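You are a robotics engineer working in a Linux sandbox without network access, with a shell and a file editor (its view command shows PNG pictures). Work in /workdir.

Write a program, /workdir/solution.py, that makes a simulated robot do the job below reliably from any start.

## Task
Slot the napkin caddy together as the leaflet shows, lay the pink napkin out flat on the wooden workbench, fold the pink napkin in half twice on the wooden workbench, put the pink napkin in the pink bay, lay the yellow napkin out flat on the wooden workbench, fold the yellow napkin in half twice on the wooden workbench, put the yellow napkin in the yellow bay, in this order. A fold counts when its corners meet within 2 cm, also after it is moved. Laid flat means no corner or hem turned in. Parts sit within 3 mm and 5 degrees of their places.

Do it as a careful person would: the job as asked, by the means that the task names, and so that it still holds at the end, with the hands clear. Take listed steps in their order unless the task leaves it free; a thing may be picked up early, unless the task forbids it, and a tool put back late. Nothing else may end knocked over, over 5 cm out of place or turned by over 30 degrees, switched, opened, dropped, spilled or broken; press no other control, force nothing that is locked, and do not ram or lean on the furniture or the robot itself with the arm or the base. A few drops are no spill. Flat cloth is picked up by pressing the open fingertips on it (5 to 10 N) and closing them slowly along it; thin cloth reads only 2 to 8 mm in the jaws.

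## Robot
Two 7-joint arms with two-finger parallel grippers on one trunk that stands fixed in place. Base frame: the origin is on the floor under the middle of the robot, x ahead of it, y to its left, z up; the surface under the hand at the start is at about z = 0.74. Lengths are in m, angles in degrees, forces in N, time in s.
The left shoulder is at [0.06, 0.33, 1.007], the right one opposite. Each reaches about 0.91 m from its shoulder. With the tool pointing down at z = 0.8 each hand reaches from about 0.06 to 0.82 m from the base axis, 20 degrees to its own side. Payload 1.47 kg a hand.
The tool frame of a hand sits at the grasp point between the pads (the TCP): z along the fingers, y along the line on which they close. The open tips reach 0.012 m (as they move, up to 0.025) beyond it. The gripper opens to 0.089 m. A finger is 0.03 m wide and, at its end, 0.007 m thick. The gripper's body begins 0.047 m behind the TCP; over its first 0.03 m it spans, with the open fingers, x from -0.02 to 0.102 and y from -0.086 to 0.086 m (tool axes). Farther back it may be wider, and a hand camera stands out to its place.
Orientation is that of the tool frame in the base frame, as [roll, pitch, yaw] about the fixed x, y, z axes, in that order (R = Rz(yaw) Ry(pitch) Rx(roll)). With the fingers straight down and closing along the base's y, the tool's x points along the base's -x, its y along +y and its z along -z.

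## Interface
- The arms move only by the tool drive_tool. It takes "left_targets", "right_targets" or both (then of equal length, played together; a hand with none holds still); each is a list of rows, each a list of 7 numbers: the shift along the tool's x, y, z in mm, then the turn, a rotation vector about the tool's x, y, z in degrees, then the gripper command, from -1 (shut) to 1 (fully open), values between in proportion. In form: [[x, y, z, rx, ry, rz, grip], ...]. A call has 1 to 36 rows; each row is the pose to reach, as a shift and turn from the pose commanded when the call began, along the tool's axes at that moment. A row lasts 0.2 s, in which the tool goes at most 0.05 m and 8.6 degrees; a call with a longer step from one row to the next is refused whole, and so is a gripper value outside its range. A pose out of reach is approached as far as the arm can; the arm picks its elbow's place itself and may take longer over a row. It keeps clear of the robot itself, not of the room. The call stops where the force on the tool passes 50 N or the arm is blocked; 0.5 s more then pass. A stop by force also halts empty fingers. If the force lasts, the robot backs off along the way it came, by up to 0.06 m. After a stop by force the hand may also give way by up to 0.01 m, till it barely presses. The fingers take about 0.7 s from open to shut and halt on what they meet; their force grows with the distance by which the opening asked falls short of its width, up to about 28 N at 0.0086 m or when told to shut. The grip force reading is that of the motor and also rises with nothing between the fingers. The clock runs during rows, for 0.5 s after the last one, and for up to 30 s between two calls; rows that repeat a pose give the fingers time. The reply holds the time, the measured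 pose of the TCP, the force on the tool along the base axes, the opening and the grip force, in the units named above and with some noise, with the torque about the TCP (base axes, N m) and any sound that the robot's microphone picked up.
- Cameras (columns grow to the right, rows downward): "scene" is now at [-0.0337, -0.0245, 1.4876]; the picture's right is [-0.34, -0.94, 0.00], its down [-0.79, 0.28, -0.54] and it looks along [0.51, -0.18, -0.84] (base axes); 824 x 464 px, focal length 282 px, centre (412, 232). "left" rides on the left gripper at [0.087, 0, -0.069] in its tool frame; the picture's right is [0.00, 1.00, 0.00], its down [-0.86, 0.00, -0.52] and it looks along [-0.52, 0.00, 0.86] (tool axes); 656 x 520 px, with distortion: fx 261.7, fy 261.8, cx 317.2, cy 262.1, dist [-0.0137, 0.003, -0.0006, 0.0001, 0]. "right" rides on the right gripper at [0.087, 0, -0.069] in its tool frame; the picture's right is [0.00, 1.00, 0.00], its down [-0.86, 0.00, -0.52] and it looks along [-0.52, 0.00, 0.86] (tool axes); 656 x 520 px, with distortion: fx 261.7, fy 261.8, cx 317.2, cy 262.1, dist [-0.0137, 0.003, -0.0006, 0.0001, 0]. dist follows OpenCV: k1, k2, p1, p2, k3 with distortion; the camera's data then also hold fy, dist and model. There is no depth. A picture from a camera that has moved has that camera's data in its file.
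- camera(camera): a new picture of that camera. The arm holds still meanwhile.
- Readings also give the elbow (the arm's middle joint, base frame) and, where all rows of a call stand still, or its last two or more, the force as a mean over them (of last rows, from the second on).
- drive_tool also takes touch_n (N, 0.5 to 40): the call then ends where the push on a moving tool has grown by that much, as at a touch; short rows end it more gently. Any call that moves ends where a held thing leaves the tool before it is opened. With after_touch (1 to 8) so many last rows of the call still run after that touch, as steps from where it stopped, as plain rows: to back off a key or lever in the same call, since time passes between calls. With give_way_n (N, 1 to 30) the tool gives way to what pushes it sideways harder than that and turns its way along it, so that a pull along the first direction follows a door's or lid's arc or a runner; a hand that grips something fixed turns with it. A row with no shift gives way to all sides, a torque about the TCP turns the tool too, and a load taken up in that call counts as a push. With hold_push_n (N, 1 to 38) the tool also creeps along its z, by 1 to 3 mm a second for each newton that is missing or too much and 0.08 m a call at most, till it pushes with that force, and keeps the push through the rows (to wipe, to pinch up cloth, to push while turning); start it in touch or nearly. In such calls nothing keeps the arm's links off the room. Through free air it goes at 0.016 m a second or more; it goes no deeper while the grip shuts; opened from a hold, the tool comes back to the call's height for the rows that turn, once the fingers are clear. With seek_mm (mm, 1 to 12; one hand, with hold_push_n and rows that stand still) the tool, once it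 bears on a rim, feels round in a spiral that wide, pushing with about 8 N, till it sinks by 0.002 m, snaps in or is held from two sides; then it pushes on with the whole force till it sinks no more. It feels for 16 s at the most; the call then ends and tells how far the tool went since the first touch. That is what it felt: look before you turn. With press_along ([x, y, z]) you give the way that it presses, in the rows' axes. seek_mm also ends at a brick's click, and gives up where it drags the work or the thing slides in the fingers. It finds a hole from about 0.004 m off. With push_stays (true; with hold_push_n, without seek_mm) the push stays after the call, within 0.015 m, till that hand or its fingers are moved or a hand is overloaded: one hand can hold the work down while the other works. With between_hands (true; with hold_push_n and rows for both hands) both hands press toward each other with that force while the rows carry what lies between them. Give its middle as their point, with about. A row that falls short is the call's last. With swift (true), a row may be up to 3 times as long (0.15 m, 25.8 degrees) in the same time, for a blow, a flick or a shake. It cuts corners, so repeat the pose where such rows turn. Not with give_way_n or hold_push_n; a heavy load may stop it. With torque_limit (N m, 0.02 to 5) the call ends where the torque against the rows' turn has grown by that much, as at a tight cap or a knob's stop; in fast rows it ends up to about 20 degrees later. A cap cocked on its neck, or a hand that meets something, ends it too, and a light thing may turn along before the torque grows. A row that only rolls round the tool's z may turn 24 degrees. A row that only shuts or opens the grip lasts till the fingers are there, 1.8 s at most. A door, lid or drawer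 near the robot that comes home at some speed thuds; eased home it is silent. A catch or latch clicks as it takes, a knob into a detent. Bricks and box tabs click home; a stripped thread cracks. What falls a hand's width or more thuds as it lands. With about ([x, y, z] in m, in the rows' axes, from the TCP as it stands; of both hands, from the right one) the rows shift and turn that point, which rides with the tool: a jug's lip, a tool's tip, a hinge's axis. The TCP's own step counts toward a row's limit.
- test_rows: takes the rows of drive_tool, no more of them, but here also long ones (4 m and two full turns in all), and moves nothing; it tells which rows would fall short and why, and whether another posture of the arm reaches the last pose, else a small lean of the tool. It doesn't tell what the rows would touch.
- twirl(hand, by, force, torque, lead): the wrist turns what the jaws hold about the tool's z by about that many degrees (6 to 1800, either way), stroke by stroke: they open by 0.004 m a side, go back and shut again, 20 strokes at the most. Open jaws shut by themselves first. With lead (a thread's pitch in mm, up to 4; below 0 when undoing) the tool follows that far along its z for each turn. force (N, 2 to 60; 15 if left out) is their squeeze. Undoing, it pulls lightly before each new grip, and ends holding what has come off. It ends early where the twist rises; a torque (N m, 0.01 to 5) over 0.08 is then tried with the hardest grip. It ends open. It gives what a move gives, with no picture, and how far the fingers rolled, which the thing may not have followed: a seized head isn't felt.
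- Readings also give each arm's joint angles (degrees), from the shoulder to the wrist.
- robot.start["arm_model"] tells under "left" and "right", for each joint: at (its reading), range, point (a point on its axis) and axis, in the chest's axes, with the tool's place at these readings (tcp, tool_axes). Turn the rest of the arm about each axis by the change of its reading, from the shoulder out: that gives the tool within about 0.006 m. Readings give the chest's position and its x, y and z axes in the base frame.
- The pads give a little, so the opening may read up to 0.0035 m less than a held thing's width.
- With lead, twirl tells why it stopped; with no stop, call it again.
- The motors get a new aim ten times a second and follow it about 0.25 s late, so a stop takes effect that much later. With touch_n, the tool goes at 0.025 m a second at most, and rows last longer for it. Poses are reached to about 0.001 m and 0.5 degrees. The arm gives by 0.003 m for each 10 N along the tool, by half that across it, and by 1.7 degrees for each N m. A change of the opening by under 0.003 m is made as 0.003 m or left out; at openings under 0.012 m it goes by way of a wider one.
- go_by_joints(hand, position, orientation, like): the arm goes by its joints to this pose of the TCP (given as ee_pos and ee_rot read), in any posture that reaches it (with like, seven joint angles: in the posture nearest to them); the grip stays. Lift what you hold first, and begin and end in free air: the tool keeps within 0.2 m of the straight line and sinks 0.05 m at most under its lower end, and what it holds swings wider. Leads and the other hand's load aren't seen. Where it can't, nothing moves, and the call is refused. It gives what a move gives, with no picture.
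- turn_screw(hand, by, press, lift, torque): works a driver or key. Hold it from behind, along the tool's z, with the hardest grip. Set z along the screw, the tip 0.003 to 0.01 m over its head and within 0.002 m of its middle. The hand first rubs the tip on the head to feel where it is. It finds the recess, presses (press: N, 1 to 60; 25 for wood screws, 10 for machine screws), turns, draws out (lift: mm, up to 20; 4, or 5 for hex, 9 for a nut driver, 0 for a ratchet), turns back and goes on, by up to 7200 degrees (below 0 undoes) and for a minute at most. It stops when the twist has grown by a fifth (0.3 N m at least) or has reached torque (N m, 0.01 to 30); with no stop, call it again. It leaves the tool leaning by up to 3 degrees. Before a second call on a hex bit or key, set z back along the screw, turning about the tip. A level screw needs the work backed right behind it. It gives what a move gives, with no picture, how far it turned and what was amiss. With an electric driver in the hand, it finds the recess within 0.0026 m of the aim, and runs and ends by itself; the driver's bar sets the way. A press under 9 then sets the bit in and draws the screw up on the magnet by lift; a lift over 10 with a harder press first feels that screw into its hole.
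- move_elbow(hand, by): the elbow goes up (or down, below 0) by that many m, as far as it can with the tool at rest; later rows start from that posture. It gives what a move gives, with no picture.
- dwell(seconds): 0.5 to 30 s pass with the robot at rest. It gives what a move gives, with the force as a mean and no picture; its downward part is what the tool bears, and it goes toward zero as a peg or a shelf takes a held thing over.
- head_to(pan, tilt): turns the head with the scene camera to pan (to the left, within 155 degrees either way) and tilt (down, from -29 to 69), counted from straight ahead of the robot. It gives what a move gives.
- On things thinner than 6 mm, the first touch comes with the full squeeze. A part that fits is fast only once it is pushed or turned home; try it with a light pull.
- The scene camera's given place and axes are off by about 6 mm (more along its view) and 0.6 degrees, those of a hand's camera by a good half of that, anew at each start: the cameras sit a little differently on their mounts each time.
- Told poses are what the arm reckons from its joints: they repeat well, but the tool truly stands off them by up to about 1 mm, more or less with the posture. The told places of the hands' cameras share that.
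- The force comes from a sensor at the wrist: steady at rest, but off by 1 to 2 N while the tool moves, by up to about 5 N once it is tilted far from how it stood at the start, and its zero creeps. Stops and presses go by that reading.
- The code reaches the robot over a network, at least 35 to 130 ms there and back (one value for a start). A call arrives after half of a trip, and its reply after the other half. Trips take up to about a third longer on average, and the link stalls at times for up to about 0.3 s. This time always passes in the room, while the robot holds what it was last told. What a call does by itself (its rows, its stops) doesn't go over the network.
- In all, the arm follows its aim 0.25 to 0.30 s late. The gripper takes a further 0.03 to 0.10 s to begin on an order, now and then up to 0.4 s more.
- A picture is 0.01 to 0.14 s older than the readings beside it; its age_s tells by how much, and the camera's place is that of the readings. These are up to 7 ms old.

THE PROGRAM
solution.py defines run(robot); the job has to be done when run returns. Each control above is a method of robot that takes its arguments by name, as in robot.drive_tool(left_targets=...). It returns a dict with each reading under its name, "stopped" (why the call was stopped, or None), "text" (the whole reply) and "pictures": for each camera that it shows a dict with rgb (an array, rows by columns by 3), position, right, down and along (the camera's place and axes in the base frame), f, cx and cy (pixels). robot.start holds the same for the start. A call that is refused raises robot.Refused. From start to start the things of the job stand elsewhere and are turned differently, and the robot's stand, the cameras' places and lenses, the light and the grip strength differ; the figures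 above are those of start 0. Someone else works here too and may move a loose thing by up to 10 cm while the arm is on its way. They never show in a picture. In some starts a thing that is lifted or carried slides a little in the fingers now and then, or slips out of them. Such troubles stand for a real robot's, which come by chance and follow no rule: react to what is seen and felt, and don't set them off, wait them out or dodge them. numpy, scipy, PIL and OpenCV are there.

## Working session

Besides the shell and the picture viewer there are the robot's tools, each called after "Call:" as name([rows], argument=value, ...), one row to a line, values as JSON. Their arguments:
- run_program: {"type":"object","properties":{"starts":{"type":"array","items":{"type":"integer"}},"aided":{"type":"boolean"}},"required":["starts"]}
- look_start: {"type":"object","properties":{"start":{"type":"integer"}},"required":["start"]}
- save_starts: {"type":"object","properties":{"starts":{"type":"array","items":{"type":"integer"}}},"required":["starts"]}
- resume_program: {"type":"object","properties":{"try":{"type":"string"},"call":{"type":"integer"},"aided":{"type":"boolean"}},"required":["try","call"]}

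Start 0 reads:
time_s: 0.0
left_ee_pos: [0.461, 0.0396, 0.9787]
left_ee_rot: [180.0, 0.0, 180.0]
left_contact_force: [0.0, 0.0, 0.0]
left_ft_torque: [0.0, 0.0, 0.0]
left_opening: 0.0887
left_grasp_force: 0.0
left_joint angles: [23.1, 4.6, 13.3, 109.7, -1.1, 65.9, -143.2]
left_elbow: [0.1241, 0.29, 1.2949]
right_ee_pos: [0.394, -0.2419, 1.0403]
right_ee_rot: [-179.9, 0.0, -179.9]
right_contact_force: [0.0, 0.0, 0.0]
right_ft_torque: [0.0, 0.0, 0.0]
right_opening: 0.0887
right_grasp_force: 0.2
right_joint angles: [75.2, -40.6, -44.3, 128.1, -27.3, 84.2, -138.5]
right_elbow: [0.0541, -0.4961, 1.254]
chest position: [-0.0, -0.0002, 1.0072]
chest axes: [[1.0, -0.0002, 0.0], [0.0002, 1.0, 0.0], [0.0, 0.0, 1.0]]
head pan, tilt: [-19.7, 57.5]
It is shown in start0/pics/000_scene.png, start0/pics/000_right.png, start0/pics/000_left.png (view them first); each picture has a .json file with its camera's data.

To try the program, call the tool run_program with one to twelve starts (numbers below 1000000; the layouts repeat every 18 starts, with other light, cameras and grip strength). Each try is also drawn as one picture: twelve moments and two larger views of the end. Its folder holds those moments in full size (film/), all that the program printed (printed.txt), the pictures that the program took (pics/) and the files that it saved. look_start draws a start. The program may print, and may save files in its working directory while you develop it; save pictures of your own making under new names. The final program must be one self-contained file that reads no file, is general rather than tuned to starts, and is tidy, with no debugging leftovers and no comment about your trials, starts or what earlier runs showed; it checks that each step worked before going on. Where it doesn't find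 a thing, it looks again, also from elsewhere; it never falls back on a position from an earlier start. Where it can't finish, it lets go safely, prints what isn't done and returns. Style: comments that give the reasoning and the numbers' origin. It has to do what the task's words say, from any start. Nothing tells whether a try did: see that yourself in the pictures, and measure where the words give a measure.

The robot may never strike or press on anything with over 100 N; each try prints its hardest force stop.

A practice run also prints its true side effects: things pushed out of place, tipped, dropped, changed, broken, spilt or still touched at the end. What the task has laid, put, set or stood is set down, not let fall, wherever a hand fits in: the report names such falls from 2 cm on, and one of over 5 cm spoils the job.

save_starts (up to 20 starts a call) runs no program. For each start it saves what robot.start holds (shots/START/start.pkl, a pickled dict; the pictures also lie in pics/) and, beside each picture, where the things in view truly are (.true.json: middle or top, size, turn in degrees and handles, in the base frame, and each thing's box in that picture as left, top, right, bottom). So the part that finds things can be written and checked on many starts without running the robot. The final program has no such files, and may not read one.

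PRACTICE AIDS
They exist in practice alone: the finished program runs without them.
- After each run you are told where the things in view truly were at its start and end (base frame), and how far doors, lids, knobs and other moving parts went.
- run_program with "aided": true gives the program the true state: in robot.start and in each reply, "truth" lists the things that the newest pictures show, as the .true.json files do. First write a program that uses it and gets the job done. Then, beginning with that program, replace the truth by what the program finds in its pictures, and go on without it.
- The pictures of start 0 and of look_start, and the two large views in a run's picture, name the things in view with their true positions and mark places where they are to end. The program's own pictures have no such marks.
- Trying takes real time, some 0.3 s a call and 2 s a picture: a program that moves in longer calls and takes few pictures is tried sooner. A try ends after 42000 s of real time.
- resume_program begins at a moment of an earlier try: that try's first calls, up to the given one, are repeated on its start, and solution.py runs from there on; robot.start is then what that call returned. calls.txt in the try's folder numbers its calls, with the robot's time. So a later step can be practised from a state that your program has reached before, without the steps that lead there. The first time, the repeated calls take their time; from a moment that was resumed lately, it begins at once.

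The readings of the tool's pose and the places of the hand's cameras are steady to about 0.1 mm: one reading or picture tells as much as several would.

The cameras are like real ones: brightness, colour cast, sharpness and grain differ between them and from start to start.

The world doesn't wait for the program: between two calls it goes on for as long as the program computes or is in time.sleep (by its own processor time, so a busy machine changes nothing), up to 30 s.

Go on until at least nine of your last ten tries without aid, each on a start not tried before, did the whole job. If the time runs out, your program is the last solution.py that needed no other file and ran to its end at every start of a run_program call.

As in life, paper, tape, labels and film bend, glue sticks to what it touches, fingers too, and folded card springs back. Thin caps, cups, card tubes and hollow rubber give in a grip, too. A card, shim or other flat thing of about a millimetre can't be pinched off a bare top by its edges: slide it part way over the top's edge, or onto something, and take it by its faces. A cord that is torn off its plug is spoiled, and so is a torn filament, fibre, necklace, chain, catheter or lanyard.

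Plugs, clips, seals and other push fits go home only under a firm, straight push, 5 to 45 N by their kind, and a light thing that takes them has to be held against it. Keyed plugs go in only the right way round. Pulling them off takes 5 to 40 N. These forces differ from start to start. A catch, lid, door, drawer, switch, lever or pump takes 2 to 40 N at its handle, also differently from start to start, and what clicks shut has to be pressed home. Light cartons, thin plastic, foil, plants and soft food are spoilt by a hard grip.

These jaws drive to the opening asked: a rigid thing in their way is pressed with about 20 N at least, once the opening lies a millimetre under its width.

```bash
cd /workdir; ls -laR . | head -50; cat start0/pics/*.json; nproc; free -g; python3 -c "import cv2, numpy, scipy; print(cv2.__version__, numpy.__version__, scipy.__version__)"
```

```text
.:
total 16
drwxr-xr-x  4 agent agent 4096 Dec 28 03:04 .
drwxr-xr-x 22 root  root  4096 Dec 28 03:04 ..
drwxr-xr-x  2 agent agent 4096 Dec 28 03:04 pics
drwxr-xr-x  3 agent agent 4096 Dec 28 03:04 start0

./pics:
total 8
drwxr-xr-x 2 agent agent 4096 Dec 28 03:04 .
drwxr-xr-x 4 agent agent 4096 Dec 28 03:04 ..

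./start0:
total 12
drwxr-xr-x 3 agent agent 4096 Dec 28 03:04 .
drwxr-xr-x 4 agent agent 4096 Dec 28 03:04 ..
drwxr-xr-x 2 agent agent 4096 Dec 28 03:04 pics

./start0/pics:
total 1532
drwxr-xr-x 2 agent agent   4096 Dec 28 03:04 .
drwxr-xr-x 3 agent agent   4096 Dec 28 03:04 ..
-rw-r--r-- 1 agent agent    274 Jan  1  1970 000_left.json
-rw-r--r-- 1 agent agent 434930 Jan  1  1970 000_left.png
-rw-r--r-- 1 agent agent    275 Jan  1  1970 000_right.json
-rw-r--r-- 1 agent agent 512700 Jan  1  1970 000_right.png
-rw-r--r-- 1 agent agent    200 Jan  1  1970 000_scene.json
-rw-r--r-- 1 agent agent 592627 Jan  1  1970 000_scene.png
{"position": [0.3732, 0.0394, 1.0478], "right": [-0.0015, 1.0, -0.0002], "down": [0.8558, 0.0013, 0.5173], "along": [0.5173, 0.0006, -0.8558], "f": 261.7, "cx": 317.2, "cy": 262.1, "fy": 261.8, "dist": [-0.0137, 0.003, -0.0006, 0.0001, 0], "model": "radial", "age_s": 0.015}{"position": [0.3062, -0.242, 1.1093], "right": [-0.0038, 1.0, -0.0023], "down": [0.8561, 0.0044, 0.5168], "along": [0.5168, -0.0001, -0.8561], "f": 261.7, "cx": 317.2, "cy": 262.1, "fy": 261.8, "dist": [-0.0137, 0.003, -0.0006, 0.0001, 0], "model": "radial", "age_s": 0.029}{"position": [-0.0337, -0.0245, 1.4876], "right": [-0.3379, -0.9412, 0.0], "down": [-0.7939, 0.285, -0.5371], "along": [0.5055, -0.1815, -0.8435], "f": 281.8, "cx": 412.0, "cy": 232.0, "age_s": 0.025}2
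               total        used        free      shared  buff/cache   available
Mem:               3           0           3           0           0           3
Swap:              0           0           0
4.12.0 2.3.5 1.16.1
```

View /workdir/start0/pics/000_scene.png

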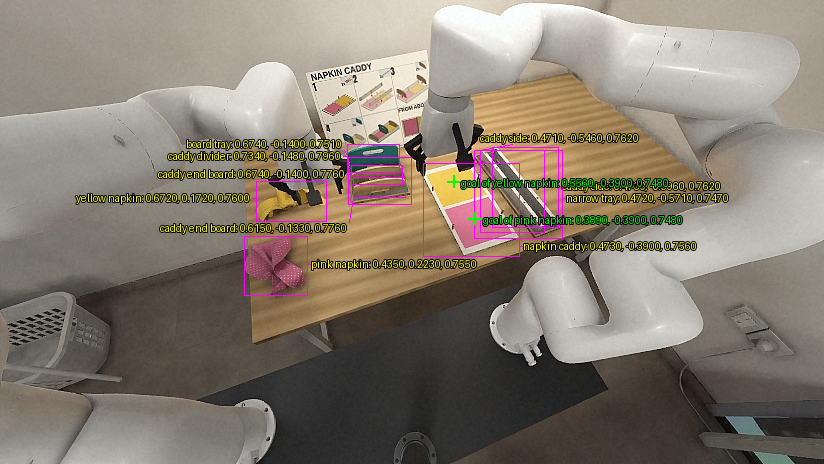

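View /workdir/start0/pics/000_right.png

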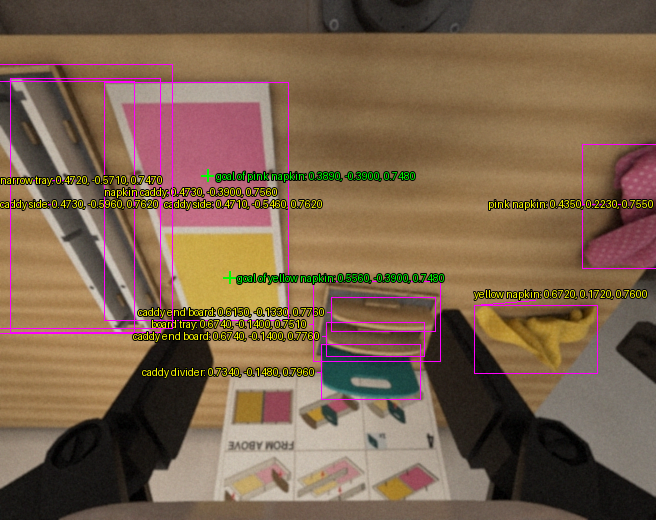

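View /workdir/start0/pics/000_left.png

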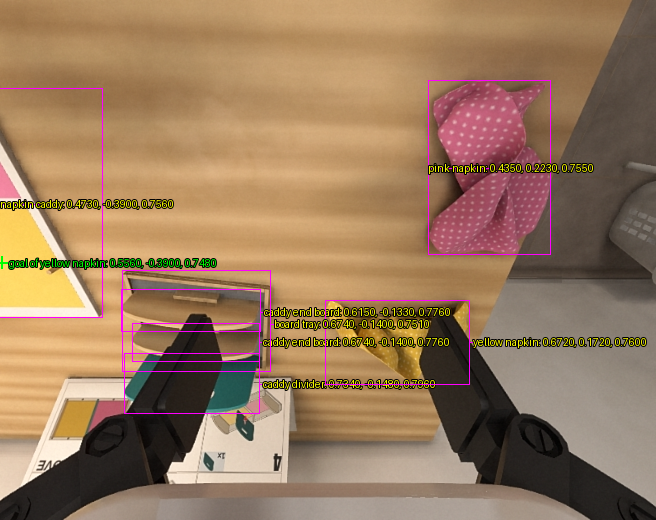

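Call:
save_starts(starts=[0,1,2,3,4,5,6,7,8,9,10,11,12,13,14,15,16,17])

```text
shots/0: start.pkl, pics/000_scene.true.json, pics/000_right.true.json, pics/000_left.true.json
shots/1: start.pkl, pics/000_scene.true.json, pics/000_right.true.json, pics/000_left.true.json
shots/2: start.pkl, pics/000_scene.true.json, pics/000_right.true.json, pics/000_left.true.json
shots/3: start.pkl, pics/000_scene.true.json, pics/000_right.true.json, pics/000_left.true.json
shots/4: start.pkl, pics/000_scene.true.json, pics/000_right.true.json, pics/000_left.true.json
shots/5: start.pkl, pics/000_scene.true.json, pics/000_right.true.json, pics/000_left.true.json
shots/6: start.pkl, pics/000_scene.true.json, pics/000_right.true.json, pics/000_left.true.json
shots/7: start.pkl, pics/000_scene.true.json, pics/000_right.true.json, pics/000_left.true.json
shots/8: start.pkl, pics/000_scene.true.json, pics/000_right.true.json, pics/000_left.true.json
shots/9: start.pkl, pics/000_scene.true.json, pics/000_right.true.json, pics/000_left.true.json
shots/10: start.pkl, pics/000_scene.true.json, pics/000_right.true.json, pics/000_left.true.json
shots/11: start.pkl, pics/000_scene.true.json, pics/000_right.true.json, pics/000_left.true.json
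shots/12: start.pkl, pics/000_scene.true.json, pics/000_right.true.json, pics/000_left.true.json
shots/13: start.pkl, pics/000_scene.true.json, pics/000_right.true.json, pics/000_left.true.json
shots/14: start.pkl, pics/000_scene.true.json, pics/000_right.true.json, pics/000_left.true.json
shots/15: start.pkl, pics/000_scene.true.json, pics/000_right.true.json, pics/000_left.true.json
shots/16: start.pkl, pics/000_scene.true.json, pics/000_right.true.json, pics/000_left.true.json
shots/17: start.pkl, pics/000_scene.true.json, pics/000_right.true.json, pics/000_left.true.json
```

Call:
look_start(start=1)

```text
time_s: 0.0
left_ee_pos: [0.4485, 0.1146, 1.0041]
left_ee_rot: [180.0, 0.0, -180.0]
left_contact_force: [0.0, 0.0, 0.0]
left_ft_torque: [0.0, 0.0, 0.0]
left_opening: 0.0888
left_grasp_force: 0.1
left_joint angles: [31.8, -6.2, -2.7, 117.6, -0.3, 68.5, -150.8]
left_elbow: [0.0791, 0.321, 1.304]
right_ee_pos: [0.4321, -0.1657, 1.0702]
right_ee_rot: [-180.0, 0.1, 180.0]
right_contact_force: [0.0, 0.0, 0.0]
right_ft_torque: [0.0, 0.0, 0.0]
right_opening: 0.0888
right_grasp_force: 0.0
right_joint angles: [84.7, -24.1, -49.5, 114.1, -18.3, 82.5, -139.7]
right_elbow: [0.0909, -0.4219, 1.2881]
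chest position: [-0.0001, -0.0001, 1.007]
chest axes: [[1.0, -0.0002, 0.0], [0.0002, 1.0, 0.0], [0.0, 0.0, 1.0]]
head pan, tilt: [-8.3, 54.3]
pictures: runs/002_start1/pics/000_scene.png, runs/002_start1/pics/000_right.png, runs/002_start1/pics/000_left.png
```

```bash
cd /workdir; ls shots/0 shots/0/pics; cat shots/0/pics/000_scene.true.json; echo; python3 -c "
import pickle
d=pickle.load(open('shots/0/start.pkl','rb'))
for k,v in d.items():
    if k=='pictures':
        for c,p in v.items(): print(c,{kk:(vv if kk!='rgb' else vv.shape) for kk,vv in p.items()})
    else: print(k,':',v)
"
```

```text
shots/0:
pics
start.pkl

shots/0/pics:
000_left.json
000_left.png
000_left.true.json
000_right.json
000_right.png
000_right.true.json
000_scene.json
000_scene.png
000_scene.true.json
{"time_s": 0.0, "things": [{"name": "caddy side", "centre": [0.473, -0.596, 0.762], "size": [0.012, 0.362, 0.032], "yaw": -88.0, "tilt": 0, "foot_top_z": [0.746, 0.778], "box": [492, 147, 558, 227]}, {"name": "caddy side", "centre": [0.471, -0.546, 0.762], "size": [0.012, 0.362, 0.032], "yaw": 92.0, "tilt": 0, "foot_top_z": [0.746, 0.778], "box": [480, 150, 544, 232]}, {"name": "caddy end board", "centre": [0.615, -0.133, 0.776], "size": [0.175, 0.008, 0.06], "yaw": -97.0, "tilt": 0, "foot_top_z": [0.746, 0.806], "box": [353, 177, 405, 197]}, {"name": "caddy end board", "centre": [0.674, -0.14, 0.776], "size": [0.175, 0.008, 0.06], "yaw": -97.0, "tilt": 0, "foot_top_z": [0.746, 0.806], "box": [351, 165, 402, 184]}, {"name": "caddy divider", "centre": [0.734, -0.148, 0.796], "size": [0.175, 0.008, 0.1], "yaw": -97.0, "tilt": 0, "foot_top_z": [0.746, 0.846], "box": [347, 144, 399, 172]}, {"name": "pink napkin", "centre": [0.435, 0.223, 0.755], "corners": [[0.528, 0.188, 0.758], [0.485, 0.332, 0.719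], [0.356, 0.25, 0.756], [0.371, 0.152, 0.75]], "top_z": 0.797, "own_corners": [[0.406, 0.239, 0.749], [0.371, 0.152, 0.75], [0.509, 0.192, 0.741], [0.485, 0.332, 0.719]], "lies_open": 0.32, "box": [244, 236, 307, 295]}, {"name": "wooden workbench", "top": [0.648, -0.46, 0.74], "size": [1.52, 0.78], "yaw": -90.0}, {"name": "pink bay", "top": [0.389, -0.39, 0.748], "size": [0.16, 0.156], "yaw": -90.0}, {"name": "yellow napkin", "centre": [0.672, 0.172, 0.76], "corners": [[0.683, 0.076, 0.754], [0.677, 0.279, 0.743], [0.624, 0.256, 0.746], [0.625, 0.058, 0.741]], "top_z": 0.823, "own_corners": [[0.677, 0.279, 0.743], [0.652, 0.215, 0.741], [0.625, 0.058, 0.741], [0.714, 0.198, 0.767]], "lies_open": 0.2, "box": [256, 181, 326, 221]}, {"name": "yellow bay", "top": [0.556, -0.39, 0.748], "size": [0.16, 0.156], "yaw": -90.0}, {"name": "napkin caddy", "centre": [0.473, -0.39, 0.756], "size": [0.186, 0.362, 0.032], "yaw": -90.0, "tilt": 0, "foot_top_z": [0.74, 0.772], "box": [423, 163, 519, 256]}, {"name": "board tray", "centre": [0.674, -0.14, 0.751], "size": [0.2, 0.18, 0.022], "yaw": -97.0, "tilt": 0, "foot_top_z": [0.74, 0.762], "box": [348, 157, 411, 204]}, {"name": "narrow tray", "centre": [0.472, -0.571, 0.747], "size": [0.1, 0.39, 0.014], "yaw": -88.0, "tilt": 0, "foot_top_z": [0.74, 0.754], "box": [474, 150, 562, 238]}]}
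stopped : None
text : time_s: 0.0
left_ee_pos: [0.461, 0.0396, 0.9787]
left_ee_rot: [180.0, 0.0, 180.0]
left_contact_force: [0.0, 0.0, 0.0]
left_ft_torque: [0.0, 0.0, 0.0]
left_opening: 0.0887
left_grasp_force: 0.0
left_joint angles: [23.1, 4.6, 13.3, 109.7, -1.1, 65.9, -143.2]
left_elbow: [0.1241, 0.29, 1.2949]
right_ee_pos: [0.394, -0.2419, 1.0403]
right_ee_rot: [-179.9, 0.0, -179.9]
right_contact_force: [0.0, 0.0, 0.0]
right_ft_torque: [0.0, 0.0, 0.0]
right_opening: 0.0887
right_grasp_force: 0.2
right_joint angles: [75.2, -40.6, -44.3, 128.1, -27.3, 84.2, -138.5]
right_elbow: [0.0541, -0.4961, 1.254]
chest position: [-0.0, -0.0002, 1.0072]
chest axes: [[1.0, -0.0002, 0.0], [0.0002, 1.0, 0.0], [0.0, 0.0, 1.0]]
head pan, tilt: [-19.7, 57.5]
time_s : 0.0
left_ee_pos : [0.461, 0.0396, 0.9787]
left_ee_rot : [180.0, 0.0, 180.0]
left_contact_force : [0.0, 0.0, 0.0]
left_ft_torque : [0.0, 0.0, 0.0]
left_opening : 0.0887
left_grasp_force : 0.0
left_joint angles : [23.1, 4.6, 13.3, 109.7, -1.1, 65.9, -143.2]
left_elbow : [0.1241, 0.29, 1.2949]
right_ee_pos : [0.394, -0.2419, 1.0403]
right_ee_rot : [-179.9, 0.0, -179.9]
right_contact_force : [0.0, 0.0, 0.0]
right_ft_torque : [0.0, 0.0, 0.0]
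right_opening : 0.0887
right_grasp_force : 0.2
right_joint angles : [75.2, -40.6, -44.3, 128.1, -27.3, 84.2, -138.5]
right_elbow : [0.0541, -0.4961, 1.254]
chest position : [-0.0, -0.0002, 1.0072]
chest axes : [[1.0, -0.0002, 0.0], [0.0002, 1.0, 0.0], [0.0, 0.0, 1.0]]
head pan, tilt : [-19.7, 57.5]
scene {'position': array([-0.0337, -0.0245,  1.4876]), 'right': array([-0.3379, -0.9412,  0.    ]), 'down': array([-0.7939,  0.285 , -0.5371]), 'along': array([ 0.5055, -0.1815, -0.8435]), 'f': 281.8, 'cx': 412.0, 'cy': 232.0, 'age_s': 0.025, 'rgb': (464, 824, 3)}
right {'position': array([ 0.3062, -0.242 ,  1.1093]), 'right': array([-0.0038,  1.    , -0.0023]), 'down': array([0.8561, 0.0044, 0.5168]), 'along': array([ 5.168e-01, -1.000e-04, -8.561e-01]), 'f': 261.7, 'cx': 317.2, 'cy': 262.1, 'fy': 261.8, 'dist': array([-0.0137,  0.003 , -0.0006,  0.0001,  0.    ]), 'model': 'radial', 'age_s': 0.029, 'rgb': (520, 656, 3)}
left {'position': array([0.3732, 0.0394, 1.0478]), 'right': array([-1.5e-03,  1.0e+00, -2.0e-04]), 'down': array([0.8558, 0.0013, 0.5173]), 'along': array([ 5.173e-01,  6.000e-04, -8.558e-01]), 'f': 261.7, 'cx': 317.2, 'cy': 262.1, 'fy': 261.8, 'dist': array([-0.0137,  0.003 , -0.0006,  0.0001,  0.    ]), 'model': 'radial', 'age_s': 0.015, 'rgb': (520, 656, 3)}
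arm_model : {'left': {'at': [23.07, 4.55, 13.26, 109.72, -1.14, 65.86, -143.24], 'range': [[-175.0, 175.0], [-116.0, 118.0], [-175.0, 175.0], [-3.0, 181.0], [-175.0, 175.0], [-95.0, 178.0], [-175.0, 175.0]], 'point': [[0.06, 0.33, 0.0], [0.06, 0.33, 0.0], [0.0814, 0.3209, 0.2921], [0.1235, 0.2898, 0.288], [0.4002, 0.0851, 0.2186], [0.4002, 0.0851, 0.2186], [0.4611, 0.0396, 0.1216]], 'axis': [[0.0, 0.0, -1.0], [0.3919, 0.92, 0.0], [-0.073, 0.0311, -0.9968], [0.5918, 0.8059, -0.0182], [-0.731, 0.5461, 0.4092], [0.5985, 0.8011, 0.0], [0.0002, -0.0001, 1.0]], 'slides': [False, False, False, False, False, False, False], 'tcp': [0.4611, 0.0396, -0.0282], 'tool_axes': [[-1.0, -0.0001, 0.0002], [-0.0001, 1.0, 0.0001], [-0.0002, 0.0001, -1.0]]}, 'right': {'at': [75.19, -40.64, -44.35, 128.14, -27.31, 84.24, -138.48], 'range': [[-175.0, 175.0], [-116.0, 118.0], [-175.0, 175.0], [-3.0, 181.0], [-175.0, 175.0], [-95.0, 178.0], [-175.0, 175.0]], 'point': [[0.06, -0.33, 0.0], [0.06, -0.33, 0.0], [0.0112, -0.5145, 0.2223], [0.054, -0.4963, 0.2468], [0.3374, -0.2918, 0.2803], [0.3374, -0.2918, 0.2803], [0.3942, -0.2415, 0.1832]], 'axis': [[0.0, 0.0, 1.0], [-0.9668, 0.2557, 0.0], [-0.1665, -0.6297, 0.7588], [-0.5557, 0.6956, 0.4553], [0.7435, 0.6609, -0.1022], [-0.6645, 0.7473, -0.0012], [-0.0006, -0.0021, -1.0]], 'slides': [False, False, False, False, False, False, False], 'tcp': [0.3941, -0.2419, 0.0334], 'tool_axes': [[-1.0, -0.0021, 0.0006], [-0.0021, 1.0, -0.0021], [-0.0006, -0.0021, -1.0]]}}
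```

View /workdir/runs/002_start1/pics/000_scene.png

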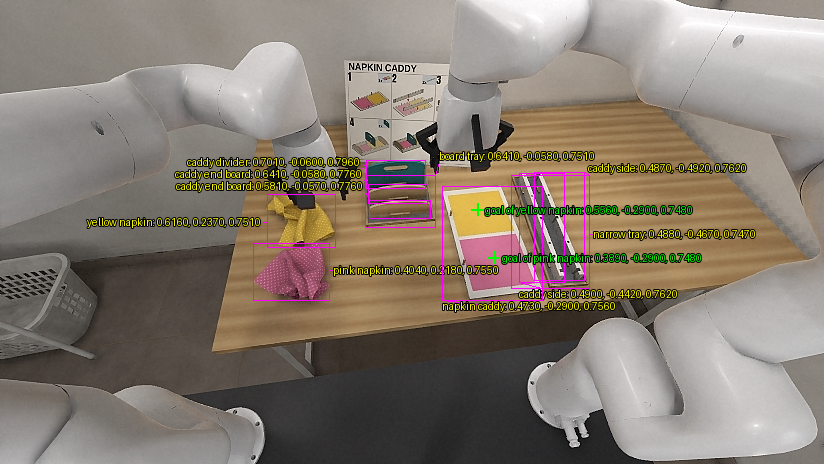

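```bash
cd /workdir; mkdir -p dev; python3 -c "
import json,pickle,numpy as np,cv2
ims=[]
for s in range(18):
    t=json.load(open(f'shots/{s}/pics/000_scene.true.json'))
    d=pickle.load(open(f'shots/{s}/start.pkl','rb'))
    print('==',s,d['head pan, tilt'],d['left_ee_pos'],d['right_ee_pos'],d['chest position'], d['pictures']['scene']['position'], d['pictures']['scene']['f'],d['pictures']['left']['f'])
    for th in t['things']:
        print('  ',th['name'],th.get('centre',th.get('top')),th.get('size',''),th.get('yaw',''),th.get('lies_open',''),th.get('top_z',''))
    im=d['pictures']['scene']['rgb'][20:340,130:700].copy()
    cv2.putText(im,str(s),(5,20),0,0.8,(255,0,0),2)
    ims.append(im)
for k in range(2):
    g=np.vstack([np.hstack(ims[9*k+3*i:9*k+3*i+3]) for i in range(3)])
    cv2.imwrite(f'dev/all{k}.png',g[:,:,::-1])
"
```

```text
== 0 [-19.7, 57.5] [0.461, 0.0396, 0.9787] [0.394, -0.2419, 1.0403] [-0.0, -0.0002, 1.0072] [-0.0337 -0.0245  1.4876] 281.8 261.7
   caddy side [0.473, -0.596, 0.762] [0.012, 0.362, 0.032] -88.0  
   caddy side [0.471, -0.546, 0.762] [0.012, 0.362, 0.032] 92.0  
   caddy end board [0.615, -0.133, 0.776] [0.175, 0.008, 0.06] -97.0  
   caddy end board [0.674, -0.14, 0.776] [0.175, 0.008, 0.06] -97.0  
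   caddy divider [0.734, -0.148, 0.796] [0.175, 0.008, 0.1] -97.0  
   pink napkin [0.435, 0.223, 0.755]   0.32 0.797
   wooden workbench [0.648, -0.46, 0.74] [1.52, 0.78] -90.0  
   pink bay [0.389, -0.39, 0.748] [0.16, 0.156] -90.0  
   yellow napkin [0.672, 0.172, 0.76]   0.2 0.823
   yellow bay [0.556, -0.39, 0.748] [0.16, 0.156] -90.0  
   napkin caddy [0.473, -0.39, 0.756] [0.186, 0.362, 0.032] -90.0  
   board tray [0.674, -0.14, 0.751] [0.2, 0.18, 0.022] -97.0  
   narrow tray [0.472, -0.571, 0.747] [0.1, 0.39, 0.014] -88.0  
== 1 [-8.3, 54.3] [0.4485, 0.1146, 1.0041] [0.4321, -0.1657, 1.0702] [-0.0001, -0.0001, 1.007] [-0.0265 -0.0109  1.4918] 328.2 261.7
   caddy side [0.487, -0.492, 0.762] [0.012, 0.362, 0.032] -94.0  
   caddy side [0.49, -0.442, 0.762] [0.012, 0.362, 0.032] 86.0  
   caddy end board [0.581, -0.057, 0.776] [0.175, 0.008, 0.06] -91.0  
   caddy end board [0.641, -0.058, 0.776] [0.175, 0.008, 0.06] -91.0  
   caddy divider [0.701, -0.06, 0.796] [0.175, 0.008, 0.1] -91.0  
   pink napkin [0.404, 0.218, 0.755]   0.36 0.791
   wooden workbench [0.648, -0.36, 0.74] [1.52, 0.78] -90.0  
   pink bay [0.389, -0.29, 0.748] [0.16, 0.156] -90.0  
   yellow napkin [0.616, 0.237, 0.751]   0.35 0.781
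   yellow bay [0.556, -0.29, 0.748] [0.16, 0.156] -90.0  
   napkin caddy [0.473, -0.29, 0.756] [0.186, 0.362, 0.032] -90.0  
   board tray [0.641, -0.058, 0.751] [0.2, 0.18, 0.022] -91.0  
   narrow tray [0.488, -0.467, 0.747] [0.1, 0.39, 0.014] -94.0  
== 2 [13.2, 52.7] [0.3745, 0.2712, 1.0849] [0.3756, -0.1113, 1.084] [-0.0001, -0.0001, 1.0071] [-0.0261  0.0178  1.4939] 372.5 261.7
   caddy side [0.497, -0.35, 0.762] [0.012, 0.362, 0.032] -92.0  
   caddy side [0.498, -0.3, 0.762] [0.012, 0.362, 0.032] 88.0  
   caddy end board [0.596, 0.091, 0.776] [0.175, 0.008, 0.06] -96.0  
   caddy end board [0.655, 0.085, 0.776] [0.175, 0.008, 0.06] -96.0  
   caddy divider [0.715, 0.079, 0.796] [0.175, 0.008, 0.1] -96.0  
   pink napkin [0.417, 0.412, 0.76]   0.25 0.805
   wooden workbench [0.648, -0.21, 0.74] [1.52, 0.78] -90.0  
   pink bay [0.389, -0.14, 0.748] [0.16, 0.156] -90.0  
   yellow napkin [0.631, 0.355, 0.757]   0.21 0.815
   yellow bay [0.556, -0.14, 0.748] [0.16, 0.156] -90.0  
   napkin caddy [0.473, -0.14, 0.756] [0.186, 0.362, 0.032] -90.0  
   narrow tray [0.498, -0.325, 0.747] [0.1, 0.39, 0.014] -92.0  
== 3 [7.0, 48.9] [0.549, 0.3653, 1.0294] [0.3886, -0.0471, 1.0682] [-0.0001, 0.0001, 1.007] [-0.0208  0.01    1.4992] 309.9 261.7
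   caddy side [0.553, -0.348, 0.762] [0.012, 0.362, 0.032] -88.0  
   caddy side [0.551, -0.298, 0.762] [0.012, 0.362, 0.032] 92.0  
   caddy end board [0.615, 0.111, 0.776] [0.175, 0.008, 0.06] -90.0  
   caddy end board [0.675, 0.111, 0.776] [0.175, 0.008, 0.06] -90.0  
   caddy divider [0.735, 0.111, 0.796] [0.175, 0.008, 0.1] -90.0  
   pink napkin [0.47, 0.436, 0.76]   0.24 0.81
   wooden workbench [0.698, -0.21, 0.74] [1.52, 0.78] -90.0  
   pink bay [0.439, -0.14, 0.748] [0.16, 0.156] -90.0  
   yellow napkin [0.668, 0.355, 0.759]   0.21 0.817
   yellow bay [0.606, -0.14, 0.748] [0.16, 0.156] -90.0  
   napkin caddy [0.523, -0.14, 0.756] [0.186, 0.362, 0.032] -90.0  
   board tray [0.675, 0.111, 0.751] [0.2, 0.18, 0.022] -90.0  
== 4 [-9.5, 56.1] [0.4282, 0.1758, 1.056] [0.4098, -0.2153, 1.0221] [-0.0001, 0.0001, 1.007] [-0.0288 -0.0122  1.4893] 331.1 261.7
   caddy side [0.495, -0.489, 0.762] [0.012, 0.362, 0.032] -97.0  
   caddy side [0.502, -0.439, 0.762] [0.012, 0.362, 0.032] 83.0  
   caddy end board [0.591, -0.038, 0.776] [0.175, 0.008, 0.06] -85.0  
   caddy end board [0.651, -0.032, 0.776] [0.175, 0.008, 0.06] -85.0  
   caddy divider [0.71, -0.027, 0.796] [0.175, 0.008, 0.1] -85.0  
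   pink napkin [0.421, 0.315, 0.758]   0.28 0.8
   wooden workbench [0.648, -0.36, 0.74] [1.52, 0.78] -90.0  
   pink bay [0.454, -0.252, 0.748] [0.16, 0.156] -92.0  
   yellow napkin [0.653, 0.235, 0.754]   0.31 0.785
   yellow bay [0.621, -0.258, 0.748] [0.16, 0.156] -92.0  
   napkin caddy [0.538, -0.255, 0.756] [0.186, 0.362, 0.032] -92.0  
   narrow tray [0.498, -0.464, 0.747] [0.1, 0.39, 0.014] -97.0  
   board tray [0.651, -0.032, 0.751] [0.2, 0.18, 0.022] -85.0  
== 5 [-2.8, 52.7] [0.4346, 0.1585, 1.0672] [0.3986, -0.2347, 1.0793] [0.0001, 0.0001, 1.0069] [-0.0241 -0.0038  1.494 ] 380.0 261.7
   caddy side [0.486, -0.5, 0.762] [0.012, 0.362, 0.032] -88.0  
   caddy side [0.485, -0.45, 0.762] [0.012, 0.362, 0.032] 92.0  
   caddy end board [0.557, -0.025, 0.776] [0.175, 0.008, 0.06] -93.0  
   caddy end board [0.617, -0.027, 0.776] [0.175, 0.008, 0.06] -93.0  
   caddy divider [0.677, -0.03, 0.796] [0.175, 0.008, 0.1] -93.0  
   pink napkin [0.395, 0.307, 0.758]   0.3 0.798
   wooden workbench [0.648, -0.36, 0.74] [1.52, 0.78] -90.0  
   pink bay [0.389, -0.29, 0.748] [0.16, 0.156] -90.0  
   yellow napkin [0.672, 0.199, 0.758]   0.23 0.813
   yellow bay [0.556, -0.29, 0.748] [0.16, 0.156] -90.0  
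   napkin caddy [0.473, -0.29, 0.756] [0.186, 0.362, 0.032] -90.0  
   board tray [0.617, -0.027, 0.751] [0.2, 0.18, 0.022] -93.0  
   narrow tray [0.486, -0.475, 0.747] [0.1, 0.39, 0.014] -88.0  
== 6 [-4.8, 53.1] [0.467, 0.2043, 1.0016] [0.4108, -0.2126, 1.0585] [0.0002, 0.0002, 1.0069] [-0.0247 -0.0064  1.4933] 361.5 261.7
   caddy side [0.48, -0.504, 0.762] [0.012, 0.362, 0.032] -81.0  
   caddy side [0.472, -0.454, 0.762] [0.012, 0.362, 0.032] 99.0  
   caddy end board [0.598, -0.053, 0.776] [0.175, 0.008, 0.06] -76.0  
   caddy end board [0.656, -0.038, 0.776] [0.175, 0.008, 0.06] -76.0  
   caddy divider [0.714, -0.023, 0.796] [0.175, 0.008, 0.1] -76.0  
   pink napkin [0.404, 0.313, 0.758]   0.35 0.799
   wooden workbench [0.648, -0.36, 0.74] [1.52, 0.78] -90.0  
   pink bay [0.389, -0.29, 0.748] [0.16, 0.156] -90.0  
   yellow napkin [0.631, 0.215, 0.756]   0.26 0.784
   yellow bay [0.556, -0.29, 0.748] [0.16, 0.156] -90.0  
   napkin caddy [0.473, -0.29, 0.756] [0.186, 0.362, 0.032] -90.0  
   board tray [0.656, -0.038, 0.751] [0.2, 0.18, 0.022] -76.0  
   narrow tray [0.476, -0.479, 0.747] [0.1, 0.39, 0.014] -81.0  
== 7 [-0.5, 51.6] [0.4094, 0.2158, 1.0534] [0.3732, -0.1173, 1.0687] [-0.0, 0.0001, 1.0069] [-2.2900e-02 -7.0000e-04  1.4954e+00] 352.3 261.7
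   caddy side [0.512, -0.466, 0.762] [0.012, 0.362, 0.032] -80.0  
   caddy side [0.504, -0.417, 0.762] [0.012, 0.362, 0.032] 100.0  
   caddy end board [0.614, 0.0, 0.776] [0.175, 0.008, 0.06] -82.0  
   caddy end board [0.673, 0.009, 0.776] [0.175, 0.008, 0.06] -82.0  
   caddy divider [0.733, 0.018, 0.796] [0.175, 0.008, 0.1] -82.0  
   pink napkin [0.356, 0.361, 0.758]   0.26 0.795
   wooden workbench [0.648, -0.31, 0.74] [1.52, 0.78] -90.0  
   pink bay [0.389, -0.24, 0.748] [0.16, 0.156] -90.0  
   yellow napkin [0.626, 0.293, 0.754]   0.28 0.788
   yellow bay [0.556, -0.24, 0.748] [0.16, 0.156] -90.0  
   napkin caddy [0.473, -0.24, 0.756] [0.186, 0.362, 0.032] -90.0  
== 8 [-2.9, 55.2] [0.5678, 0.243, 0.9792] [0.4232, -0.1877, 1.0424] [-0.0, 0.0002, 1.0069] [-0.0269 -0.0038  1.4905] 295.9 261.7
   caddy side [0.443, -0.466, 0.762] [0.012, 0.362, 0.032] -78.0  
   caddy side [0.433, -0.417, 0.762] [0.012, 0.362, 0.032] 102.0  
   caddy end board [0.518, 0.023, 0.776] [0.175, 0.008, 0.06] -87.0  
   caddy end board [0.578, 0.026, 0.776] [0.175, 0.008, 0.06] -87.0  
   caddy divider [0.638, 0.029, 0.796] [0.175, 0.008, 0.1] -87.0  
   pink napkin [0.339, 0.346, 0.754]   0.35 0.793
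   wooden workbench [0.598, -0.31, 0.74] [1.52, 0.78] -90.0  
   pink bay [0.315, -0.21, 0.748] [0.16, 0.156] -95.0  
   yellow napkin [0.577, 0.254, 0.753]   0.26 0.791
   yellow bay [0.481, -0.224, 0.748] [0.16, 0.156] -95.0  
   napkin caddy [0.398, -0.217, 0.756] [0.186, 0.362, 0.032] -95.0  
   board tray [0.578, 0.026, 0.751] [0.2, 0.18, 0.022] -87.0  
   narrow tray [0.438, -0.442, 0.747] [0.1, 0.39, 0.014] -78.0  
== 9 [0.4, 54.5] [0.4218, 0.1901, 1.0305] [0.5227, -0.1931, 0.9778] [-0.0001, -0.0, 1.007] [-2.5900e-02  6.0000e-04  1.4916e+00] 294.7 261.7
   caddy side [0.468, -0.451, 0.762] [0.012, 0.362, 0.032] -93.0  
   caddy side [0.471, -0.401, 0.762] [0.012, 0.362, 0.032] 87.0  
   caddy end board [0.564, -0.002, 0.776] [0.175, 0.008, 0.06] -86.0  
   caddy end board [0.623, 0.002, 0.776] [0.175, 0.008, 0.06] -86.0  
   caddy divider [0.683, 0.005, 0.796] [0.175, 0.008, 0.1] -86.0  
   pink napkin [0.346, 0.275, 0.758]   0.25 0.794
   wooden workbench [0.598, -0.31, 0.74] [1.52, 0.78] -90.0  
   pink bay [0.471, -0.232, 0.748] [0.16, 0.156] -88.0  
   yellow napkin [0.566, 0.237, 0.751]   0.34 0.776
   yellow bay [0.637, -0.224, 0.748] [0.16, 0.156] -88.0  
   napkin caddy [0.554, -0.228, 0.756] [0.186, 0.362, 0.032] -88.0  
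   board tray [0.623, 0.002, 0.751] [0.2, 0.18, 0.022] -86.0  
   narrow tray [0.469, -0.426, 0.747] [0.1, 0.39, 0.014] -93.0  
   leaflet [0.865, -0.081, 0.873] [0.42, 0.193, 0.265] -92.0  
== 10 [3.6, 53.8] [0.409, 0.2164, 1.0472] [0.3724, -0.1207, 1.0707] [0.0001, -0.0001, 1.007] [-0.0254  0.0048  1.4924] 379.7 261.7
   caddy side [0.426, -0.446, 0.762] [0.012, 0.362, 0.032] -88.0  
   caddy side [0.425, -0.396, 0.762] [0.012, 0.362, 0.032] 92.0  
   caddy end board [0.55, 0.02, 0.776] [0.175, 0.008, 0.06] -109.0  
   caddy end board [0.607, 0.0, 0.776] [0.175, 0.008, 0.06] -109.0  
   caddy divider [0.663, -0.02, 0.796] [0.175, 0.008, 0.1] -109.0  
   pink napkin [0.345, 0.291, 0.758]   0.35 0.8
   wooden workbench [0.598, -0.31, 0.74] [1.52, 0.78] -90.0  
   pink bay [0.339, -0.24, 0.748] [0.16, 0.156] -90.0  
   yellow napkin [0.61, 0.263, 0.756]   0.25 0.791
   yellow bay [0.506, -0.24, 0.748] [0.16, 0.156] -90.0  
   napkin caddy [0.423, -0.24, 0.756] [0.186, 0.362, 0.032] -90.0  
   board tray [0.607, 0.0, 0.751] [0.2, 0.18, 0.022] -109.0  
   narrow tray [0.426, -0.421, 0.747] [0.1, 0.39, 0.014] -88.0  
== 11 [-0.1, 54.9] [0.4453, 0.1253, 1.0045] [0.428, -0.1749, 1.0007] [-0.0, 0.0001, 1.007] [-2.640e-02 -2.000e-04  1.491e+00] 385.0 261.7
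   caddy side [0.468, -0.49, 0.762] [0.012, 0.362, 0.032] -90.0  
   caddy side [0.468, -0.44, 0.762] [0.012, 0.362, 0.032] 90.0  
   caddy end board [0.571, -0.029, 0.776] [0.175, 0.008, 0.06] -89.0  
   caddy end board [0.631, -0.028, 0.776] [0.175, 0.008, 0.06] -89.0  
   caddy divider [0.691, -0.028, 0.796] [0.175, 0.008, 0.1] -89.0  
   pink napkin [0.283, 0.268, 0.763]   0.21 0.804
   wooden workbench [0.598, -0.36, 0.74] [1.52, 0.78] -90.0  
   pink bay [0.482, -0.282, 0.748] [0.16, 0.156] 93.0  
   yellow napkin [0.485, 0.229, 0.752]   0.3 0.787
   yellow bay [0.316, -0.29, 0.748] [0.16, 0.156] 93.0  
   napkin caddy [0.399, -0.286, 0.756] [0.186, 0.362, 0.032] 93.0  
   board tray [0.631, -0.028, 0.751] [0.2, 0.18, 0.022] -89.0  
   narrow tray [0.468, -0.465, 0.747] [0.1, 0.39, 0.014] -90.0  
== 12 [-22.1, 58.7] [0.4579, 0.0691, 0.9964] [0.4485, -0.3818, 1.0628] [0.0, 0.0001, 1.0071] [-0.0361 -0.0268  1.4861] 314.0 261.7
   caddy side [0.412, -0.651, 0.762] [0.012, 0.362, 0.032] -91.0  
   caddy side [0.414, -0.601, 0.762] [0.012, 0.362, 0.032] 89.0  
   caddy end board [0.543, -0.17, 0.776] [0.175, 0.008, 0.06] -90.0  
   caddy end board [0.603, -0.17, 0.776] [0.175, 0.008, 0.06] -90.0  
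   caddy divider [0.663, -0.17, 0.796] [0.175, 0.008, 0.1] -90.0  
   pink napkin [0.377, 0.083, 0.758]   0.31 0.792
   wooden workbench [0.598, -0.51, 0.74] [1.52, 0.78] -90.0  
   pink bay [0.366, -0.399, 0.748] [0.16, 0.156] -102.0  
   yellow napkin [0.571, 0.121, 0.756]   0.22 0.792
   yellow bay [0.53, -0.433, 0.748] [0.16, 0.156] -102.0  
   napkin caddy [0.448, -0.416, 0.756] [0.186, 0.362, 0.032] -102.0  
   board tray [0.603, -0.17, 0.751] [0.2, 0.18, 0.022] -90.0  
   narrow tray [0.413, -0.626, 0.747] [0.1, 0.39, 0.014] -91.0  
== 13 [6.1, 51.7] [0.4682, 0.2827, 0.983] [0.4436, -0.1341, 1.0193] [-0.0, 0.0, 1.007] [-0.0235  0.0084  1.4953] 339.3 261.7
   caddy side [0.496, -0.418, 0.762] [0.012, 0.362, 0.032] -95.0  
   caddy side [0.5, -0.368, 0.762] [0.012, 0.362, 0.032] 85.0  
   caddy end board [0.596, 0.027, 0.776] [0.175, 0.008, 0.06] -78.0  
   caddy end board [0.654, 0.04, 0.776] [0.175, 0.008, 0.06] -78.0  
   caddy divider [0.713, 0.052, 0.796] [0.175, 0.008, 0.1] -78.0  
   pink napkin [0.358, 0.397, 0.757]   0.27 0.789
   wooden workbench [0.648, -0.26, 0.74] [1.52, 0.78] -90.0  
   pink bay [0.389, -0.19, 0.748] [0.16, 0.156] -90.0  
   yellow napkin [0.614, 0.359, 0.761]   0.23 0.818
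   yellow bay [0.556, -0.19, 0.748] [0.16, 0.156] -90.0  
   napkin caddy [0.473, -0.19, 0.756] [0.186, 0.362, 0.032] -90.0  
   narrow tray [0.498, -0.393, 0.747] [0.1, 0.39, 0.014] -95.0  
   board tray [0.654, 0.04, 0.751] [0.2, 0.18, 0.022] -78.0  
== 14 [-2.1, 50.4] [0.4348, 0.1587, 1.0418] [0.4396, -0.1452, 0.9899] [0.0001, 0.0001, 1.0072] [-0.0217 -0.0029  1.4971] 320.3 261.7
   caddy side [0.517, -0.445, 0.762] [0.012, 0.362, 0.032] -89.0  
   caddy side [0.517, -0.395, 0.762] [0.012, 0.362, 0.032] 91.0  
   caddy end board [0.648, 0.022, 0.776] [0.175, 0.008, 0.06] -103.0  
   caddy end board [0.706, 0.008, 0.776] [0.175, 0.008, 0.06] -103.0  
   caddy divider [0.765, -0.005, 0.796] [0.175, 0.008, 0.1] -103.0  
   pink napkin [0.451, 0.324, 0.758]   0.36 0.807
   wooden workbench [0.698, -0.31, 0.74] [1.52, 0.78] -90.0  
   pink bay [0.439, -0.24, 0.748] [0.16, 0.156] -90.0  
   yellow napkin [0.725, 0.288, 0.755]   0.25 0.793
   yellow bay [0.606, -0.24, 0.748] [0.16, 0.156] -90.0  
   napkin caddy [0.523, -0.24, 0.756] [0.186, 0.362, 0.032] -90.0  
   narrow tray [0.517, -0.42, 0.747] [0.1, 0.39, 0.014] -89.0  
   board tray [0.706, 0.008, 0.751] [0.2, 0.18, 0.022] -103.0  
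== 15 [-11.9, 57.0] [0.4433, 0.1335, 1.0069] [0.4286, -0.1739, 1.0308] [0.0001, 0.0, 1.0071] [-0.0303 -0.0151  1.4883] 307.5 261.7
   caddy side [0.482, -0.497, 0.762] [0.012, 0.362, 0.032] -90.0  
   caddy side [0.482, -0.447, 0.762] [0.012, 0.362, 0.032] 90.0  
   caddy end board [0.57, -0.039, 0.776] [0.175, 0.008, 0.06] -90.0  
   caddy end board [0.63, -0.039, 0.776] [0.175, 0.008, 0.06] -90.0  
   caddy divider [0.69, -0.039, 0.796] [0.175, 0.008, 0.1] -90.0  
   pink napkin [0.375, 0.245, 0.764]   0.19 0.81
   wooden workbench [0.648, -0.36, 0.74] [1.52, 0.78] -90.0  
   pink bay [0.389, -0.29, 0.748] [0.16, 0.156] -90.0  
   yellow napkin [0.615, 0.284, 0.76]   0.21 0.818
   yellow bay [0.556, -0.29, 0.748] [0.16, 0.156] -90.0  
   napkin caddy [0.473, -0.29, 0.756] [0.186, 0.362, 0.032] -90.0  
   board tray [0.63, -0.039, 0.751] [0.2, 0.18, 0.022] -90.0  
   narrow tray [0.482, -0.472, 0.747] [0.1, 0.39, 0.014] -90.0  
== 16 [6.0, 54.6] [0.4323, 0.166, 0.9979] [0.4408, -0.143, 1.038] [0.0001, -0.0, 1.0071] [-0.0265  0.008   1.4914] 292.4 261.7
   caddy side [0.464, -0.469, 0.762] [0.012, 0.362, 0.032] -84.0  
   caddy side [0.459, -0.419, 0.762] [0.012, 0.362, 0.032] 96.0  
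   caddy end board [0.541, -0.022, 0.776] [0.175, 0.008, 0.06] -80.0  
   caddy end board [0.6, -0.012, 0.776] [0.175, 0.008, 0.06] -80.0  
   caddy divider [0.659, -0.001, 0.796] [0.175, 0.008, 0.1] -80.0  
   pink napkin [0.344, 0.329, 0.76]   0.28 0.803
   wooden workbench [0.598, -0.31, 0.74] [1.52, 0.78] -90.0  
   pink bay [0.339, -0.24, 0.748] [0.16, 0.156] -90.0  
   yellow napkin [0.544, 0.315, 0.753]   0.3 0.777
   yellow bay [0.506, -0.24, 0.748] [0.16, 0.156] -90.0  
   napkin caddy [0.423, -0.24, 0.756] [0.186, 0.362, 0.032] -90.0  
   board tray [0.6, -0.012, 0.751] [0.2, 0.18, 0.022] -80.0  
   narrow tray [0.462, -0.444, 0.747] [0.1, 0.39, 0.014] -84.0  
== 17 [0.5, 53.3] [0.4374, 0.149, 1.0019] [0.4233, -0.1859, 1.0306] [-0.0, 0.0001, 1.007] [-2.4700e-02  7.0000e-04  1.4932e+00] 312.3 261.7
   caddy side [0.419, -0.454, 0.762] [0.012, 0.362, 0.032] -86.0  
   caddy side [0.415, -0.404, 0.762] [0.012, 0.362, 0.032] 94.0  
   caddy end board [0.547, 0.009, 0.776] [0.175, 0.008, 0.06] -90.0  
   caddy end board [0.607, 0.009, 0.776] [0.175, 0.008, 0.06] -90.0  
   caddy divider [0.667, 0.009, 0.796] [0.175, 0.008, 0.1] -90.0  
   pink napkin [0.35, 0.296, 0.756]   0.29 0.789
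   wooden workbench [0.598, -0.31, 0.74] [1.52, 0.78] -90.0  
   pink bay [0.339, -0.24, 0.748] [0.16, 0.156] -90.0  
   yellow napkin [0.605, 0.267, 0.752]   0.3 0.777
   yellow bay [0.506, -0.24, 0.748] [0.16, 0.156] -90.0  
   napkin caddy [0.423, -0.24, 0.756] [0.186, 0.362, 0.032] -90.0  
   board tray [0.607, 0.009, 0.751] [0.2, 0.18, 0.022] -90.0  
   narrow tray [0.417, -0.429, 0.747] [0.1, 0.39, 0.014] -86.0  
```

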